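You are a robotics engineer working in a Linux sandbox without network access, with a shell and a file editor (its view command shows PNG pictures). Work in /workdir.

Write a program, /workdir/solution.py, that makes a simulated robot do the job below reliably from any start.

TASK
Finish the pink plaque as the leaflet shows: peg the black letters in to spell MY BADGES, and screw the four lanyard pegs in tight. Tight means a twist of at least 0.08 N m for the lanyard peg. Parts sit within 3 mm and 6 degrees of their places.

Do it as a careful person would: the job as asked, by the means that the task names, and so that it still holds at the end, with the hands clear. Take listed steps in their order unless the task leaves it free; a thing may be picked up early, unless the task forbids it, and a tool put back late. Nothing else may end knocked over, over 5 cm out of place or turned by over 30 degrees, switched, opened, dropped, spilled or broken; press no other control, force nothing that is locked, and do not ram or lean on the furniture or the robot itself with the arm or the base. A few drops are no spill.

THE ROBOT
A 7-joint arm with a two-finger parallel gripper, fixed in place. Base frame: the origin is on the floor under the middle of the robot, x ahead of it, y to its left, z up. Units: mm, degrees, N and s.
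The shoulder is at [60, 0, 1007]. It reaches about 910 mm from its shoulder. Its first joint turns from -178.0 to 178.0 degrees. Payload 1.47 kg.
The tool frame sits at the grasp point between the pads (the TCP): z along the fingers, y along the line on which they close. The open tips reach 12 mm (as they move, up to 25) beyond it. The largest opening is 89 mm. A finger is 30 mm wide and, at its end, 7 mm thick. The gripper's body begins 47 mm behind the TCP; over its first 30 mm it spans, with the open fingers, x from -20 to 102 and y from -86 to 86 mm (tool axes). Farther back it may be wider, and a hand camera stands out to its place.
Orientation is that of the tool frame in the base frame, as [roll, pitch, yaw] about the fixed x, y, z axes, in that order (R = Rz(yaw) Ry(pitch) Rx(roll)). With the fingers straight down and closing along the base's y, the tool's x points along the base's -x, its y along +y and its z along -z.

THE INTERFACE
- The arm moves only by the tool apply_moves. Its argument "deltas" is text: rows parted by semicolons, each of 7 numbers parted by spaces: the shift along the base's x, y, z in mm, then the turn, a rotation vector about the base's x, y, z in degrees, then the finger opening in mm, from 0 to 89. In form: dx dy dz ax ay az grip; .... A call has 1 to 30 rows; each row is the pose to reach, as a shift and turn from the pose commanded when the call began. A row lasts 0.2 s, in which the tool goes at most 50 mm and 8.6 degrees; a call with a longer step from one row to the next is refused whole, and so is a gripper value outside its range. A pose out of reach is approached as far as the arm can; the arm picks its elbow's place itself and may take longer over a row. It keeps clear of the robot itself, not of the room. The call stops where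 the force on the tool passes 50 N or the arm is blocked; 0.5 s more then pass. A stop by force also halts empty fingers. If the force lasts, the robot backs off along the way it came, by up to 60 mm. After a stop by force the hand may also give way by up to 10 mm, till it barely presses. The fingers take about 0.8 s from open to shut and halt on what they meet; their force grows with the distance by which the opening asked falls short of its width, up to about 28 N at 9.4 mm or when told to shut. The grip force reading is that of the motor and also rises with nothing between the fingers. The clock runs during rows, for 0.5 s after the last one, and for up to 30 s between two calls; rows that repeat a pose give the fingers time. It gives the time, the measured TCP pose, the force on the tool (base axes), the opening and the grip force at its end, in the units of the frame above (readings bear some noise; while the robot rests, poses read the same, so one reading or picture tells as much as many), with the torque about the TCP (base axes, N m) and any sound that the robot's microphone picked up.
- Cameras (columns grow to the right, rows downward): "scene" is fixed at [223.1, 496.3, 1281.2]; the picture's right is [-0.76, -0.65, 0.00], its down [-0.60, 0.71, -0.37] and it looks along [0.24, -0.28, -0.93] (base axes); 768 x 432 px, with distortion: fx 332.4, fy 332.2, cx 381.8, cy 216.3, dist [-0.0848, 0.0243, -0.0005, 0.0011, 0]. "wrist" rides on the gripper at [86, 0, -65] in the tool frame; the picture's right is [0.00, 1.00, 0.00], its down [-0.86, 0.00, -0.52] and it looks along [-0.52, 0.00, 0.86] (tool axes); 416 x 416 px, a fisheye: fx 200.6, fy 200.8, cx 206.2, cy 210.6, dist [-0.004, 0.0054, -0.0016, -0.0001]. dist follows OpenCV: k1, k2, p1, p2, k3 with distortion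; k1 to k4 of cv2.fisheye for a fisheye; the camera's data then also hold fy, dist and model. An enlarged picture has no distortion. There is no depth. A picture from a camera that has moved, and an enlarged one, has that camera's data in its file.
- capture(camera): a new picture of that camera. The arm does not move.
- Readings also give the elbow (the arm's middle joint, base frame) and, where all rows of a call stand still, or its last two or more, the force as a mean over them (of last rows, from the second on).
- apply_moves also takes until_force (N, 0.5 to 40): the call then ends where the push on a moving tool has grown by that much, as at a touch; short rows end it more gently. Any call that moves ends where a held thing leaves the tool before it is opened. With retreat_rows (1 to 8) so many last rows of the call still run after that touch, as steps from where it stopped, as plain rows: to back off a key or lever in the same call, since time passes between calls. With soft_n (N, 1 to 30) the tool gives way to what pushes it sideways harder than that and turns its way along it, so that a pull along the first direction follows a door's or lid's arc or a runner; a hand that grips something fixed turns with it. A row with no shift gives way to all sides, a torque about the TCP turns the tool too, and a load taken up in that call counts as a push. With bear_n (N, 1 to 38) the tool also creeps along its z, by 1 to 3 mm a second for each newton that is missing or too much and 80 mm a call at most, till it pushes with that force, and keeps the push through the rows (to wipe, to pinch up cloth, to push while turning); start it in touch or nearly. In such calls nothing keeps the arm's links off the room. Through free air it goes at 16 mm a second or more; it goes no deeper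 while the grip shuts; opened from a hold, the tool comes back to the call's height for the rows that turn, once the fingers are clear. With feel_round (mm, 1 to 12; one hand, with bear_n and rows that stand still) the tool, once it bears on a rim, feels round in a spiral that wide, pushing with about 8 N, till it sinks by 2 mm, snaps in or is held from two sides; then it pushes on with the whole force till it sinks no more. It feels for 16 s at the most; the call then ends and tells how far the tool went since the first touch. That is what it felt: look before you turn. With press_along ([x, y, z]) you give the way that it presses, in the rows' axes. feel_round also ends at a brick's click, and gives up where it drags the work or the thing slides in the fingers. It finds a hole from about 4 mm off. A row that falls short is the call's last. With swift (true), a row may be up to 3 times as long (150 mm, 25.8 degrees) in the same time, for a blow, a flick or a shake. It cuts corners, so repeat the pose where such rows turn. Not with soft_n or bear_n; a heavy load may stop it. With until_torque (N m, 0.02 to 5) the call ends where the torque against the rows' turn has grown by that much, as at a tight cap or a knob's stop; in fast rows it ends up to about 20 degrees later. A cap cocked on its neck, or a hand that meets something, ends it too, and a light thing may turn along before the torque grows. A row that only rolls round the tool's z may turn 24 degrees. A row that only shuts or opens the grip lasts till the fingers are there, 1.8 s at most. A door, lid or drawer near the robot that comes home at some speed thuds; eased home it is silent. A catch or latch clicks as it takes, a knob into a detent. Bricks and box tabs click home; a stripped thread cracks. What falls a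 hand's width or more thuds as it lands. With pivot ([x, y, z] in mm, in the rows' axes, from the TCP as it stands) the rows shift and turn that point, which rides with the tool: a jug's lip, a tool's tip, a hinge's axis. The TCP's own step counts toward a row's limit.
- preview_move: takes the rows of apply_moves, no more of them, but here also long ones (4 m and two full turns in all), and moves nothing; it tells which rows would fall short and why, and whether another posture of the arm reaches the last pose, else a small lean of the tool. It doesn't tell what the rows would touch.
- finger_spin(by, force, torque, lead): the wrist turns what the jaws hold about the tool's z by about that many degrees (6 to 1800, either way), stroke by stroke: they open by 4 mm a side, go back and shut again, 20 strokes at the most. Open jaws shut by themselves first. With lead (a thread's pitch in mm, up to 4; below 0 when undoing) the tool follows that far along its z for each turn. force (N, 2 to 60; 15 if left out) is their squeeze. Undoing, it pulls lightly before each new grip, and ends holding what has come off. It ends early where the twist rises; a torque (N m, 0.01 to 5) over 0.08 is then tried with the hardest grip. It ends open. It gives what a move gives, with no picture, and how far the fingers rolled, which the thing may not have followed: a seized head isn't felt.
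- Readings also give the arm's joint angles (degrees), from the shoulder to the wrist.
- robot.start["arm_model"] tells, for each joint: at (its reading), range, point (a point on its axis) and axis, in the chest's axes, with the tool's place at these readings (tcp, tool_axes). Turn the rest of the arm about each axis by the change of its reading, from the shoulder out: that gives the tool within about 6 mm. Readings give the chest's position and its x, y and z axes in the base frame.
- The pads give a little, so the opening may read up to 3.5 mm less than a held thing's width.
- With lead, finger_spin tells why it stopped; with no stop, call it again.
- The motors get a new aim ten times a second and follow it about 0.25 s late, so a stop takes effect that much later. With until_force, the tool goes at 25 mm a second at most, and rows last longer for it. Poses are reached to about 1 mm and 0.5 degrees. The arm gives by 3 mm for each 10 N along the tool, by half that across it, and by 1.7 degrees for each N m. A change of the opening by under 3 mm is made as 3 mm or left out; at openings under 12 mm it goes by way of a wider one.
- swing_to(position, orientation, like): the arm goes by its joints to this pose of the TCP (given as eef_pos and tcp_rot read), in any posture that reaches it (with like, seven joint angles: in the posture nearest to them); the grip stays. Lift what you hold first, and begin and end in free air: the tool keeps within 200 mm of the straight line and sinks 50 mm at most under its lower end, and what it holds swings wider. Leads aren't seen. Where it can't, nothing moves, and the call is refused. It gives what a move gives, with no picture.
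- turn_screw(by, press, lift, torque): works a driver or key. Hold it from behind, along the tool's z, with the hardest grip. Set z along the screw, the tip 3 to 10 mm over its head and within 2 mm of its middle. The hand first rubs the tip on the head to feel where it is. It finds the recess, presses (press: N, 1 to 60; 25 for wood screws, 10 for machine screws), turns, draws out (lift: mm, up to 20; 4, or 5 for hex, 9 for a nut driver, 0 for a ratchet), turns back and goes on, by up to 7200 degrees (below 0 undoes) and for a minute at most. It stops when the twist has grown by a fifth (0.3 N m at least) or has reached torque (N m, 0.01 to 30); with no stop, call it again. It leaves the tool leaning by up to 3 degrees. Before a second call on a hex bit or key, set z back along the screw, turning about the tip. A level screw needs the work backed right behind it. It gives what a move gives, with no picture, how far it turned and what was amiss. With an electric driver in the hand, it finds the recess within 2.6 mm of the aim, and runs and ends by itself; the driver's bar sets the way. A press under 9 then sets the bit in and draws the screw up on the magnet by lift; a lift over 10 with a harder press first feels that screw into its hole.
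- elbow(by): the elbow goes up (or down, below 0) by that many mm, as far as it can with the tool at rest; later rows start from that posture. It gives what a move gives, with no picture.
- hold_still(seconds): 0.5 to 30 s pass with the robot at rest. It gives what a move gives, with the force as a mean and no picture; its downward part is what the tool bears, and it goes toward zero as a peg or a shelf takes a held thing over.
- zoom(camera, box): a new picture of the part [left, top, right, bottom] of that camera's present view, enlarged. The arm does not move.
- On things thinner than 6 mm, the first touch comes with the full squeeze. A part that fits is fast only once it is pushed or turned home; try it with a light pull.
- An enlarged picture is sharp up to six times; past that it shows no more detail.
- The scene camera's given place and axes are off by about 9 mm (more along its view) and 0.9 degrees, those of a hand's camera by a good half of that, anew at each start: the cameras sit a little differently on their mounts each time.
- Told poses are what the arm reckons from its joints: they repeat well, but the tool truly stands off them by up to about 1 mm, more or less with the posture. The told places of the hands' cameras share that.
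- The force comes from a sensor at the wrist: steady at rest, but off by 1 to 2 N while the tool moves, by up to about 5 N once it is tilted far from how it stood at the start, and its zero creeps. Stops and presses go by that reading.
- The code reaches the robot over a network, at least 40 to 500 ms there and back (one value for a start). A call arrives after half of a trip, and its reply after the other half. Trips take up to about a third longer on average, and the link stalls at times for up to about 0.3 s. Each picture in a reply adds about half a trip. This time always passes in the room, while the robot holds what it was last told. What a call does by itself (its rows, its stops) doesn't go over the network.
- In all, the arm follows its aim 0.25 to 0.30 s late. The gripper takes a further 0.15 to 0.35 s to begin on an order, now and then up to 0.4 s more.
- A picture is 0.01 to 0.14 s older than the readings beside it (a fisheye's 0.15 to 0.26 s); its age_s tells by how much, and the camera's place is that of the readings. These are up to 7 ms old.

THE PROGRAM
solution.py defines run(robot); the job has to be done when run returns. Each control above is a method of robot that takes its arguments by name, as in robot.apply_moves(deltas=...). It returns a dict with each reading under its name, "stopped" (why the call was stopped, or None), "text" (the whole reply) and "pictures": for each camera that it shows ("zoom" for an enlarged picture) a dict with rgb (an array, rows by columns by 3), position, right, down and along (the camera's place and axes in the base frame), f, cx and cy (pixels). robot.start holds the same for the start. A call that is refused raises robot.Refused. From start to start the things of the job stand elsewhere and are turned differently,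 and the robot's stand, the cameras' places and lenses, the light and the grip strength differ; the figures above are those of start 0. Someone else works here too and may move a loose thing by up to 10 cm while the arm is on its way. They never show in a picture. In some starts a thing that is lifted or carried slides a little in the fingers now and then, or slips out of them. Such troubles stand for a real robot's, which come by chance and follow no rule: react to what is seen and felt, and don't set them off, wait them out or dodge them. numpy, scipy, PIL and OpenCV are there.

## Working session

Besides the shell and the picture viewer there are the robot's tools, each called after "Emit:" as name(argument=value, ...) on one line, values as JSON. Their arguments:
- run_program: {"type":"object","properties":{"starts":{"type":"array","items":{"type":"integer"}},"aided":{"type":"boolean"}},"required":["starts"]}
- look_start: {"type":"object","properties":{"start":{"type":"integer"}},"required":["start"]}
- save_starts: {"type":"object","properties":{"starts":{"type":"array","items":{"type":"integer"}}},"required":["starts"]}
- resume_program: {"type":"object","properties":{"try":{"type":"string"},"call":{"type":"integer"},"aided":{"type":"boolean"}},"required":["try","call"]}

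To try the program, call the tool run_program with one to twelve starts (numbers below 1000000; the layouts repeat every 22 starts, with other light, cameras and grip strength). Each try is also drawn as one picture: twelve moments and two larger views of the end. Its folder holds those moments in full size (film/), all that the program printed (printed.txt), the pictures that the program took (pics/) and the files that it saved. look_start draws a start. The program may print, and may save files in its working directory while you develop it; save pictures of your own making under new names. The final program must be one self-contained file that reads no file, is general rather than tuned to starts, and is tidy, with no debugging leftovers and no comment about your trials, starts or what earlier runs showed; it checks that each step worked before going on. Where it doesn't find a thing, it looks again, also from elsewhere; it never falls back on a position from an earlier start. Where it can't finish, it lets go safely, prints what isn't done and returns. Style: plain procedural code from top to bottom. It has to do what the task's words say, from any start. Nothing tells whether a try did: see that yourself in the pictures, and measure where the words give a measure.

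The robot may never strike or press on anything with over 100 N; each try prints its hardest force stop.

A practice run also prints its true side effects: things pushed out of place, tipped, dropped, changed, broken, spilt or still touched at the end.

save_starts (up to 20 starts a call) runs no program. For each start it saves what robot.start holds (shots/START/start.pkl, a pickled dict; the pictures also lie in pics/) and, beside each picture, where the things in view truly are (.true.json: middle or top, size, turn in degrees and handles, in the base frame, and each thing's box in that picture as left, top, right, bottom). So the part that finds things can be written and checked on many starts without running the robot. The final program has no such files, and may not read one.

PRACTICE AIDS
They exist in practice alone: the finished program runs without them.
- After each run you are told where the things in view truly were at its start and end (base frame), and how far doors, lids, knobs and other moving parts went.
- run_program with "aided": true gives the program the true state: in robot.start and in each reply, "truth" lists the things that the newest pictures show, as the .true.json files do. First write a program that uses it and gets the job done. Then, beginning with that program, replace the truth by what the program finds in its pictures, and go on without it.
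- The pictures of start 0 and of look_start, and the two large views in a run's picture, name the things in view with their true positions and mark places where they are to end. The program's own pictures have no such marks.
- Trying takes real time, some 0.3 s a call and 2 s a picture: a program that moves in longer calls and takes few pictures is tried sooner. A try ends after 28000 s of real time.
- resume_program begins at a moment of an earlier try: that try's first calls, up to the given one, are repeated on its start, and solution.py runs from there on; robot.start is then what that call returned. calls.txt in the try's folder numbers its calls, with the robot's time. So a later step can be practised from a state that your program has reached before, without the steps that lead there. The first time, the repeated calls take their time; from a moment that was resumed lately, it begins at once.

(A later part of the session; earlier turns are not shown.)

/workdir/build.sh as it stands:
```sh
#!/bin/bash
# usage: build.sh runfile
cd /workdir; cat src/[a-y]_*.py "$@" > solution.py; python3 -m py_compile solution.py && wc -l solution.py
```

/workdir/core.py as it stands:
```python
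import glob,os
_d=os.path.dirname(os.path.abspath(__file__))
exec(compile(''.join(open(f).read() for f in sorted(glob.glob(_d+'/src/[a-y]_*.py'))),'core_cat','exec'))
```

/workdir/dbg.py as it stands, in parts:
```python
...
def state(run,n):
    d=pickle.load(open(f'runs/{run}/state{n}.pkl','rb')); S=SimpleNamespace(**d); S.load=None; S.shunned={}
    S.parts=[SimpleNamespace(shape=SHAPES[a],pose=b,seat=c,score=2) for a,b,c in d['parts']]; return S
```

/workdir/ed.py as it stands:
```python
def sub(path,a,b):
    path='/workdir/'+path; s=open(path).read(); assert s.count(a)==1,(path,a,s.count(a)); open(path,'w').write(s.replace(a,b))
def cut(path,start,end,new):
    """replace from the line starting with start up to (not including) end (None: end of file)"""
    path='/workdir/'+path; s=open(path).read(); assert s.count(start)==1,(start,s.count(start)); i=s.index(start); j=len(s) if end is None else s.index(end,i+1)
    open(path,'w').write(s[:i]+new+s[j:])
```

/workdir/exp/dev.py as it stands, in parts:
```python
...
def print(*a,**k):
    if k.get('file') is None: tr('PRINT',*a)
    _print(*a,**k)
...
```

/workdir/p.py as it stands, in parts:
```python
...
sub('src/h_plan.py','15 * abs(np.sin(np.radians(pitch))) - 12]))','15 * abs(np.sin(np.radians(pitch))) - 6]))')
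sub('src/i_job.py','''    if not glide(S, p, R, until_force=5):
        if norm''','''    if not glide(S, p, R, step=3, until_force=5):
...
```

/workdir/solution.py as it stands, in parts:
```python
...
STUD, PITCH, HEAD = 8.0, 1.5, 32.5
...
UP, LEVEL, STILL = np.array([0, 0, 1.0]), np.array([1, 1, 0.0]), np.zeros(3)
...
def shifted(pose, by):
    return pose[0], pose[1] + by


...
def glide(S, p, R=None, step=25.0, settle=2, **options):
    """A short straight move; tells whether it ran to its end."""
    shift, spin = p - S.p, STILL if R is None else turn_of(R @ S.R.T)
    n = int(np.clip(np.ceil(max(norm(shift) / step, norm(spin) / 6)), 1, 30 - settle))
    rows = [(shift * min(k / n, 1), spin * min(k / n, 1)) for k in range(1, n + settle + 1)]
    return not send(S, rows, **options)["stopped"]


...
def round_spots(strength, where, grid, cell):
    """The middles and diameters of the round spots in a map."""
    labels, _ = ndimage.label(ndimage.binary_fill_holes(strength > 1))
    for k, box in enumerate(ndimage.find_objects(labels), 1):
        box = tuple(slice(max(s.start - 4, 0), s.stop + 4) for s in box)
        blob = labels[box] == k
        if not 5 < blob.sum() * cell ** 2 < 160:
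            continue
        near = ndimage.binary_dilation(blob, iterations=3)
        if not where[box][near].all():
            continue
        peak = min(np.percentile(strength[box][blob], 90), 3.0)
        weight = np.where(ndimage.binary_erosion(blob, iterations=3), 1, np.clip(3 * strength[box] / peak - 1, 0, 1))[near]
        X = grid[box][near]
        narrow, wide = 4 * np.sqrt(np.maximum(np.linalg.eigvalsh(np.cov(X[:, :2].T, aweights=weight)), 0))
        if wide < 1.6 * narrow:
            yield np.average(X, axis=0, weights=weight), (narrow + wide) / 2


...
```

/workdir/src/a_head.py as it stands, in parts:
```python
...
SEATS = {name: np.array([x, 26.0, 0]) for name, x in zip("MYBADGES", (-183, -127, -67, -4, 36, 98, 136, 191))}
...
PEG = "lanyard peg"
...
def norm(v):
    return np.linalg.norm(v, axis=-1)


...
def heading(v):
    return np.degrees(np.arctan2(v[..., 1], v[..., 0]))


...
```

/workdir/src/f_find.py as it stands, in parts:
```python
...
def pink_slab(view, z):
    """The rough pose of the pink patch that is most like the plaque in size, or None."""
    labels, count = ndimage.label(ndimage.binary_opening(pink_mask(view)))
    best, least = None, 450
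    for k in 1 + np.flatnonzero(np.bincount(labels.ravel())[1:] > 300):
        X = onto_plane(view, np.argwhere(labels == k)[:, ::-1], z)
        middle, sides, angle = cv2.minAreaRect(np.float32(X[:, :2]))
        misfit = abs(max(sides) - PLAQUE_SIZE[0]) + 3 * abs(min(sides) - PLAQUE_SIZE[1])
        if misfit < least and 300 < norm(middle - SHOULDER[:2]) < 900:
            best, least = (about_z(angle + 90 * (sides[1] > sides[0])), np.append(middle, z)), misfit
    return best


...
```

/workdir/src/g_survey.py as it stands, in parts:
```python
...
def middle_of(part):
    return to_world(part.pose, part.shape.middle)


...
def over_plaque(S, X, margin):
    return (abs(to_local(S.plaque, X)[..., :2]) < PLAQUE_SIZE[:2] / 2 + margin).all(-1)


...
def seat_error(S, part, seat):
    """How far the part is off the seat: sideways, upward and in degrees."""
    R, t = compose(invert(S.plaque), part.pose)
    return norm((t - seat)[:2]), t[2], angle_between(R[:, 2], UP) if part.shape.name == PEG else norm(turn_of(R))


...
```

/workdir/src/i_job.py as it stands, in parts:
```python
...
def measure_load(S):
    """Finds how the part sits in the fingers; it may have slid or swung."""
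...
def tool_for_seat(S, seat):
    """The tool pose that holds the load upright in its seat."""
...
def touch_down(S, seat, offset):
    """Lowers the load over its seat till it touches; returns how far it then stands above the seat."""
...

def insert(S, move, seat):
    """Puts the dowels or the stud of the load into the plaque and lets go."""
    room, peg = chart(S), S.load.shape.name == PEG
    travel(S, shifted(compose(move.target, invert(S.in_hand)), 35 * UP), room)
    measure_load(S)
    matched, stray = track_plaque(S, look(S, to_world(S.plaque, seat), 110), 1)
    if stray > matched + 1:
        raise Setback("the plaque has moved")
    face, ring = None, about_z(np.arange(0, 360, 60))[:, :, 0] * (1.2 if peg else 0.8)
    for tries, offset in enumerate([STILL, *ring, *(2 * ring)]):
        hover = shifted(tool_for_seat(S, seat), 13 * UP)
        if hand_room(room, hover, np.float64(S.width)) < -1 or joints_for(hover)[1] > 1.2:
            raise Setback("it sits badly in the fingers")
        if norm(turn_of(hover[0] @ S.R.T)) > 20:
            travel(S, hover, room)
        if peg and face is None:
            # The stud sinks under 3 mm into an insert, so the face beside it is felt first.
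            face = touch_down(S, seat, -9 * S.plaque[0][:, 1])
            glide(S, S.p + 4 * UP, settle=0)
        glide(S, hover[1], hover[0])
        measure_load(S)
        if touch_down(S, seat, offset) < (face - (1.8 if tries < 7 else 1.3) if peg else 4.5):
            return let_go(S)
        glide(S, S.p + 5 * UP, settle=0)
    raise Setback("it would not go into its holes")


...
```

```bash
cd /workdir && awk '{t=substr($1,2)+0} t>=780 && t<=1340' runs/028_start228/trace.txt | cut -c1-150; sed -n '/c385\]/,/c420\]/p' runs/028_start241/trace.txt | grep -E "MOVE|PRINT|SURVEY" | cut -c1-170 | head; grep -n -E " 9(1[5-9]|2[0-5])\.[0-9] s" runs/028_start241/calls.txt
```

```text
[793s #97 c349] SURVEY 4 A*B*D*E*G*M*S*Y*llll ['strip', 'block'] True [591.1, 300.5, 759.6]
[802s #98 c352]    plaque [-0.08, 0.29, -0.04] -0.02  2 0 doubt 3
[802s #98 c352] MOVE lanyard peg final at [695.0, -54.0, 782.0] tilt 0.0 cost 0.0 w 25.9 theta -50.0 pitch 0.0 roll 0.0 q [-5.0, 42.0, 0.0, 83.0, -0.0
[814s #99 c358]    fit l 1.0 d [0.9, -0.1, -1.0] ang 0.1
[824s #100 c359]    fit l 0.98 d [-0.1, -0.2, -0.4] ang 0.1
[838s #100 c366]   inward [335.0, -157.0, 100.0] [335.0, -76.0, 104.0]
[838s #100 c366]   picked True w 25.9 of 25.9
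[847s #101 c371]    held l 0.98 d [0.5, 0.4, 0.6] ang 0.2
[847s #102 c371]    plaque [-0.21, -0.11, 0.08] 0.0  2 0 doubt 1
[855s #102 c374]   touch [-6.7, -6.0, -0.0] -> 0.19 F [0.4, -0.2, 0.7]
[857s #103 c376]    held l 0.97 d [-0.1, -0.2, 9.1] ang 0.3
[868s #103 c382]   touch [0.0, 0.0, 0.0] -> 6.61 F [0.2, -0.1, 1.3]
[871s #104 c384]    held l 0.89 d [0.0, 0.0, 0.1] ang 0.2
[881s #104 c390]   touch [1.2, 0.0, 0.0] -> 9.07 F [0.1, -0.1, 0.4]
[884s #105 c392]    held l 0.93 d [-0.1, -0.2, 0.1] ang 1.2
[894s #105 c398]   touch [0.6, 1.0, 0.0] -> 8.44 F [0.2, -0.2, 0.4]
[896s #106 c400]    held l 0.89 d [-0.3, -0.6, -0.1] ang 3.3
[907s #106 c406]   touch [-0.6, 1.0, 0.0] -> 8.92 F [0.2, -0.3, 0.6]
[909s #107 c408]    held l 0.87 d [0.0, 0.1, 0.1] ang 0.5
[920s #107 c414]   touch [-1.2, 0.0, 0.0] -> 7.58 F [0.2, -0.1, 1.0]
[924s #108 c416]    held l 0.94 d [0.0, 0.1, -1.1] ang 0.2
[933s #108 c421]   touch [-0.6, -1.0, 0.0] -> 7.81 F [0.3, -0.2, 1.0]
[935s #109 c423]    held l 0.91 d [-0.1, -0.1, -1.2] ang 0.0
[945s #109 c429]   touch [0.6, -1.0, 0.0] -> 7.09 F [0.4, -0.3, 0.7]
[948s #110 c431]    held l 0.93 d [-0.1, -0.1, -0.6] ang 0.3
[957s #110 c436]   touch [2.4, 0.0, 0.0] -> 9.51 F [0.0, -0.1, 0.8]
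[960s #111 c438]    held l 0.9 d [-0.1, -0.1, 0.0] ang 1.0
[970s #111 c444]   touch [1.2, 2.1, 0.0] -> 9.42 F [0.3, -0.3, 1.0]
[972s #112 c446]    held l 0.88 d [0.0, 0.0, 0.2] ang 0.6
[983s #112 c452]   touch [-1.2, 2.1, 0.0] -> 9.51 F [0.0, -0.4, 0.8]
[985s #113 c454]    held l 0.91 d [-0.0, -0.1, -0.0] ang 0.3
[995s #113 c460]   touch [-2.4, 0.0, 0.0] -> 8.99 F [0.6, -0.5, 0.8]
[998s #114 c462]    held l 0.88 d [-0.1, -0.2, 0.1] ang 1.3
[1008s #114 c468]   touch [-1.2, -2.1, 0.0] -> 6.46 F [0.4, -0.5, 1.3]
[1013s #115 c470]    held l 0.88 d [0.1, 0.0, 0.1] ang 0.3
[1023s #115 c476]   touch [1.2, -2.1, 0.0] -> 9.03 F [0.5, -0.4, 0.4]
[1024s #115 c477] PRINT Setback in seat_part: it would not go into its holes.
[1071s #119 c499] SURVEY 4 A*B*DE*G*M*S*Y*lll ['strip', 'block'] True [590.0, 299.3, 759.7]
[1078s #120 c502]    plaque [0.15, -0.25, -0.03] -0.11  2 0 doubt 3
[1078s #120 c502] MOVE lanyard peg final at [779.0, 31.0, 754.0] tilt 82.0 cost 5.1 w 25.9 theta 100.0 pitch -50.0 roll 0.0 q [6.0, 48.0, 0.0, 88.0, -
[1092s #121 c508]    fit l 0.93 d [-0.1, -0.3, -0.3] ang 0.3
[1100s #122 c509]    fit l 0.94 d [-0.0, -0.1, -0.5] ang 0.5
[1111s #122 c514]   inward [311.0, -37.0, 67.0] [311.0, -37.0, 67.0]
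[1111s #122 c514]   picked True w 25.6 of 25.9
[1123s #123 c520]    held l 0.61 d [5.8, -9.2, -1.0] ang 3.0
[1123s #124 c520]    plaque [0.0, 0.0, 0.0] 0.0 none 0 0 doubt 1
[1134s #124 c526]   touch [-6.7, -6.0, -0.0] -> 8.55 F [0.1, -0.1, 0.8]
[1137s #125 c528]    held l 0.62 d [-0.2, 0.5, 0.2] ang 4.6
[1147s #125 c534]   touch [0.0, 0.0, 0.0] -> 9.09 F [-0.1, 0.0, 1.0]
[1150s #126 c536]    held l 0.91 d [-0.1, 0.3, 0.0] ang 5.3
[1159s #126 c541]   touch [1.2, 0.0, 0.0] -> 8.74 F [0.1, 0.0, 1.1]
[1161s #127 c543]    held l 0.95 d [-0.1, 0.1, -0.0] ang 2.4
[1170s #127 c548] PRINT Setback in seat_part: it slipped out of the fingers.
[1172s #127 c549]   stopped: stopped in row 3: the held thing left the tool; the commanded pose is now the measured one
[1172s #127 c549]   SOUND stopped in row 3: the held thing left the tool; the commanded pose is now the measured one
[1172s #127 c549]   STOP in free_hand short by [2.0, -5.0, -12.3] F [0.3, -0.5, 0.2]
[1196s #131 c561]    fit l 0.98 d [0.0, 0.0, -0.1] ang 0.1
[1196s #131 c561] SURVEY 4 AB*DE*G*M*S*Y*lll* ['strip', 'block'] True [591.1, 299.0, 759.6]
[1209s #132 c565]    fit l 0.95 d [-0.2, -0.0, 0.5] ang 0.2
[1327s #132 c570]   stopped: the twist at the wrist rose to the torque asked for
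[1330s #133 c572]    fit l 0.98 d [0.1, 0.5, 0.2] ang 0.2
[1330s #133 c572]   OK peg
[1339s #134 c576]    plaque [-0.2, 0.28, 0.0] -0.0  1 0 doubt 3
[1339s #134 c576] MOVE lanyard peg DETOUR at [509.0, 22.0, 753.0] tilt 82.0 cost 1.0 w 25.9 theta 90.0 pitch -85.0 roll 0.0 q [3.0, 17.0, 0.0, 132.0, 
[921s #101 c385] PRINT Setback in seat_part: the arm found no way.
[955s #105 c402] SURVEY 4 A*B*D*E*G*M*S*Y*llll* ['strip', 'block'] True [506.8, 464.2, 759.6]
[976s #106 c408] MOVE lanyard peg final at [733.0, 103.0, 752.0] tilt 82.0 cost 4.0 w 25.9 theta 90.0 pitch -35.0 roll 0.0 q [-3.0, 48.0, 0.0, 89.0, 68.0, 47.0, -119.0]
[1183s #114 c459] MOVE lanyard peg DETOUR at [636.0, 148.0, 752.0] tilt 82.0 cost 4.0 w 50.0 theta -180.0 pitch 0.0 roll -82.0 q [15.0, 37.0, 0.0, 99.0, -0.0, 43.0, 104.0
[1243s #120 c488] SURVEY 4 A*B*D*E*G*M*S*Y*lll*l* ['strip', 'block'] True [507.8, 463.2, 759.5]
[1251s #121 c491] MOVE lanyard peg final at [558.0, 357.0, 771.0] tilt 83.0 cost 3.3 w 25.9 theta 90.0 pitch -30.0 roll 0.0 q [54.0, 49.0, 0.0, 85.0, -56.0, 71.0, 131.0]
[1452s #129 c539] MOVE lanyard peg DETOUR at [700.0, 46.0, 751.0] tilt 82.0 cost 5.3 w 50.0 theta 56.0 pitch -57.0 roll 76.0 q [4.0, 50.0, 0.0, 77.0, 2.0, 54.0, 58.0]
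[1518s #135 c570] SURVEY 4 A*B*D*E*G*M*S*Y*ll*l*l* ['strip', 'block'] True [507.2, 462.8, 759.6]
[1525s #136 c573] MOVE lanyard peg final at [557.0, 356.0, 771.0] tilt 83.0 cost 3.3 w 25.9 theta 90.0 pitch -30.0 roll 0.0 q [22.0, 35.0, 0.0, 110.0, 82.0, 48.0, -134.0]
[1736s #147 c628] SURVEY 4 A*B*D*E*G*M*S*Y*l*l*l*l* ['strip', 'block'] True [507.3, 463.4, 759.6]
482:482 915.6 s apply_moves
483:483 916.8 s apply_moves
484:484 918.0 s apply_moves
485:485 919.3 s apply_moves
486:486 921.0 s swing_to
487:487 922.9 s apply_moves
488:488 924.5 s swing_to
```

```bash
cd /workdir && python3 - <<'E'
import glob,re,numpy as np
F=[]
for f in sorted(glob.glob('runs/02[3-8]_*/trace.txt')):
    L=open(f).read().splitlines()
    for i,l in enumerate(L):
        m=re.search(r'touch \[(.*?), (.*?), .*?\] -> (\S+)',l)
        if m and np.hypot(float(m[1]),float(m[2]))>8:
            nxt=next((re.search(r'd \[(.*?)\] ang (\S+)',x) for x in L[i+1:i+2] if 'held' in x),None)
            F.append((float(m[3]),f[5:18],nxt and nxt[1],nxt and nxt[2]))
v=np.array([x[0] for x in F]); print(len(v),np.percentile(v,[0,1,5,25,50,75,95,99,100]).round(2))
for x in sorted(F)[:8]+sorted(F)[-6:]: print(x)
print('big shifts after face')
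for x in F:
    if x[2] and np.linalg.norm(eval(x[2]))>1.2: print(x)
E
```

```text
231 [ 0.19  8.05  8.25  8.93  9.18  9.39  9.7   9.81 11.05]
(0.19, '028_start228/', '-0.1, -0.2, 9.1', '0.3')
(7.58, '024_start110/', '0.0, -0.0, 0.1', '0.1')
(8.05, '028_start235/', '0.0, 0.0, -0.0', '0.2')
(8.06, '025_start147/', '-0.0, 0.0, -0.0', '0.1')
(8.14, '023_start90/t', '-0.1, 0.0, 0.1', '0.1')
(8.15, '027_start194/', '0.0, -0.0, 0.0', '0.1')
(8.15, '027_start195/', '-0.0, 0.0, -0.1', '0.1')
(8.15, '028_start237/', '0.0, -0.0, 0.0', '0.1')
(9.77, '025_start141/', '-0.2, -0.2, -0.1', '0.4')
(9.79, '023_start100/', '0.1, -0.0, 0.0', '0.7')
(9.8, '028_start232/', '0.1, -0.1, -0.0', '0.9')
(9.81, '027_start189/', '0.3, -0.3, -0.1', '0.3')
(10.33, '028_start220/', '0.2, -0.4, -1.0', '1.0')
(11.05, '025_start150/', '-0.1, -0.0, -2.3', '0.7')
big shifts after face
(9.66, '024_start110/', '0.6, -1.0, -0.5', '2.4')
(8.86, '024_start111/', '1.4, -1.0, -0.5', '0.9')
(11.05, '025_start150/', '-0.1, -0.0, -2.3', '0.7')
(0.19, '028_start228/', '-0.1, -0.2, 9.1', '0.3')
(8.66, '028_start235/', '2.0, -0.7, 0.1', '1.2')
```

```bash
cd /workdir && export OMP_NUM_THREADS=1 OPENBLAS_NUM_THREADS=1 && ls runs/028_start228/state*; python3 - <<'E'
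from dbg import *
for k in range(2,11):
    try: S=state('028_start228',k)
    except Exception as e: break
    print(k,np.round(S.plaque[1],1),round(heading(S.plaque[0][:,0]),2),[(p.shape.name,np.round(seat_error(S,p,SEATS[p.shape.name]),1).tolist()) for p in S.parts if p.shape.name!=PEG and p.seat is None and over_plaque(S,middle_of(p),0)])
E
grep -h "SURVEY\|BENCH" runs/028_*/trace.txt | grep -E "l\*" | grep -vE "A\*B\*D\*E\*G\*M\*S\*Y\*" | cut -c1-80
```

```text
runs/028_start228/state1.pkl
runs/028_start228/state2.pkl
runs/028_start228/state3.pkl
runs/028_start228/state4.pkl
runs/028_start228/state5.pkl
runs/028_start228/state6.pkl
runs/028_start228/state7.pkl
runs/028_start228/state8.pkl
2 [590.2 299.9 759.7] -48.53 []
3 [591.1 300.5 759.6] -48.34 []
4 [590.  299.3 759.7] -47.78 [('D', [3.8, 3.6, 5.4])]
5 [591.1 299.  759.6] -48.22 [('A', [2.7, 3.3, 4.7]), ('D', [5.0, 3.6, 5.5])]
6 [591.9 298.8 759.6] -48.24 []
7 [590.9 296.9 759.4] -48.08 []
8 [587.6 297.  759.5] -48.32 []
[1196s #131 c561] SURVEY 4 AB*DE*G*M*S*Y*lll* ['strip', 'block'] True [591.1, 29
```

```bash
cd /workdir && export OMP_NUM_THREADS=1 OPENBLAS_NUM_THREADS=1 && python3 - <<'E'
from ed import sub
p='src/i_job.py'
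sub(p,'''def insert(S, move, seat):''','''def feel_face(S, seat):
    """How high the peg stands with its stud on the face beside the insert; it sinks under 3 mm from there."""
    for _ in range(3):
        face = touch_down(S, seat, -9 * S.plaque[0][:, 1])
        glide(S, S.p + 4 * UP)
        if STUD - 1 < face < STUD + 2.2:
            break
        measure_load(S)
    return face


def insert(S, move, seat):''')
sub(p,'''            # The stud sinks under 3 mm into an insert, so the face beside it is felt first.
            face = touch_down(S, seat, -9 * S.plaque[0][:, 1])
            glide(S, S.p + 4 * UP, settle=0)
        glide(S, hover[1], hover[0])
''','''            face = feel_face(S, seat)
            hover = shifted(tool_for_seat(S, seat), 13 * UP)
        glide(S, hover[1], hover[0])
''')
E
./build.sh && (python3 -m pyflakes solution.py 2>/dev/null || echo nopyflakes); python3 - <<'E'
import ast,re
src=open('solution.py').read(); t=ast.parse(src)
names=set()
for n in t.body:
    if isinstance(n,(ast.FunctionDef,ast.ClassDef)): names.add(n.name)
    elif isinstance(n,ast.Assign):
        for x in ast.walk(n):
            if isinstance(x,ast.Name) and isinstance(x.ctx,ast.Store): names.add(x.id)
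loads={x.id for x in ast.walk(t) if isinstance(x,ast.Name) and isinstance(x.ctx,ast.Load)}
print('unused',names-loads)
for f in ast.walk(t):
    if isinstance(f,ast.FunctionDef):
        st={x.id for x in ast.walk(f) if isinstance(x,ast.Name) and isinstance(x.ctx,ast.Store)}|{a.arg for a in f.args.args}
        ld={x.id for x in ast.walk(f) if isinstance(x,ast.Name) and isinstance(x.ctx,ast.Load)}
        if st-ld-{'_'}: print(f.name,st-ld-{'_'})
print('longest',max(map(len,src.splitlines())), 'triple blank' , '\n\n\n\n' in src, 'open' , re.findall(r'\bopen\(|truth|pickle|faulthandler|while ',src))
print([l for l in src.splitlines() if 'print(' in l])
print(repr(src[-80:]))
E
grep -n "def insert" -A32 solution.py; grep -n -B2 -A2 "^# ------" solution.py | grep -c .
```

```text
1886 solution.py
nopyflakes
unused {'run'}
pink_slab {'count'}
longest 132 triple blank False open ['while ']
['            print(f"One place was not looked at: {trouble}.")', '        print(f"Setback in {step.__name__}: {trouble}.")', '    print("Not done: " + ", ".join(missing) if missing else "All letters are in and all pegs are tight.")']
', ".join(missing) if missing else "All letters are in and all pegs are tight.")\n'
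1663:def insert(S, move, seat):
1664-    """Puts the dowels or the stud of the load into the plaque and lets go."""
1665-    room, peg = chart(S), S.load.shape.name == PEG
1666-    travel(S, shifted(compose(move.target, invert(S.in_hand)), 35 * UP), room)
1667-    measure_load(S)
1668-    matched, stray = track_plaque(S, look(S, to_world(S.plaque, seat), 110), 1)
1669-    if stray > matched + 1:
1670-        raise Setback("the plaque has moved")
1671-    face, ring = None, about_z(np.arange(0, 360, 60))[:, :, 0] * (1.2 if peg else 0.8)
1672-    for tries, offset in enumerate([STILL, *ring, *(2 * ring)]):
1673-        hover = shifted(tool_for_seat(S, seat), 13 * UP)
1674-        if hand_room(room, hover, np.float64(S.width)) < -1 or joints_for(hover)[1] > 1.2:
1675-            raise Setback("it sits badly in the fingers")
1676-        if norm(turn_of(hover[0] @ S.R.T)) > 20:
1677-            travel(S, hover, room)
1678-        if peg and face is None:
1679-            face = feel_face(S, seat)
1680-            hover = shifted(tool_for_seat(S, seat), 13 * UP)
1681-        glide(S, hover[1], hover[0])
1682-        measure_load(S)
1683-        if touch_down(S, seat, offset) < (face - (1.8 if tries < 7 else 1.3) if peg else 4.5):
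1684-            return let_go(S)
1685-        glide(S, S.p + 5 * UP, settle=0)
1686-    raise Setback("it would not go into its holes")
1687-
1688-
1689-def check_letter(S, part, seat):
1690-    """Looks whether the letter lies flat in its seat, and presses it home if it stands proud."""
1691-    for _ in range(3):
1692-        set_grip(S, 89)
1693-        track_plaque(S, look(S, to_world(S.plaque, seat), 110), 2)
1694-        refresh(S, [part], [look(S, middle_of(part), 50)])
1695-        assign_seats(S)
89
```

```bash
cd /workdir && python3 - <<'E'
from ed import sub
sub('src/f_find.py','labels, count = ndimage.label','labels, _ = ndimage.label')
E
./build.sh && grep -n "while " solution.py; rm -rf old/src_029; cp -r src old/src_029; cp solution.py old/solution_029.py; python3 -c "print([(s,s%22) for s in range(1012,1036)])"
```

```text
1886 solution.py
1348:    """Poses in which the part, tipped so, could be laid down for a while on a free place of the plaque or the strip."""
[(1012, 0), (1013, 1), (1014, 2), (1015, 3), (1016, 4), (1017, 5), (1018, 6), (1019, 7), (1020, 8), (1021, 9), (1022, 10), (1023, 11), (1024, 12), (1025, 13), (1026, 14), (1027, 15), (1028, 16), (1029, 17), (1030, 18), (1031, 19), (1032, 20), (1033, 21), (1034, 0), (1035, 1)]
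```

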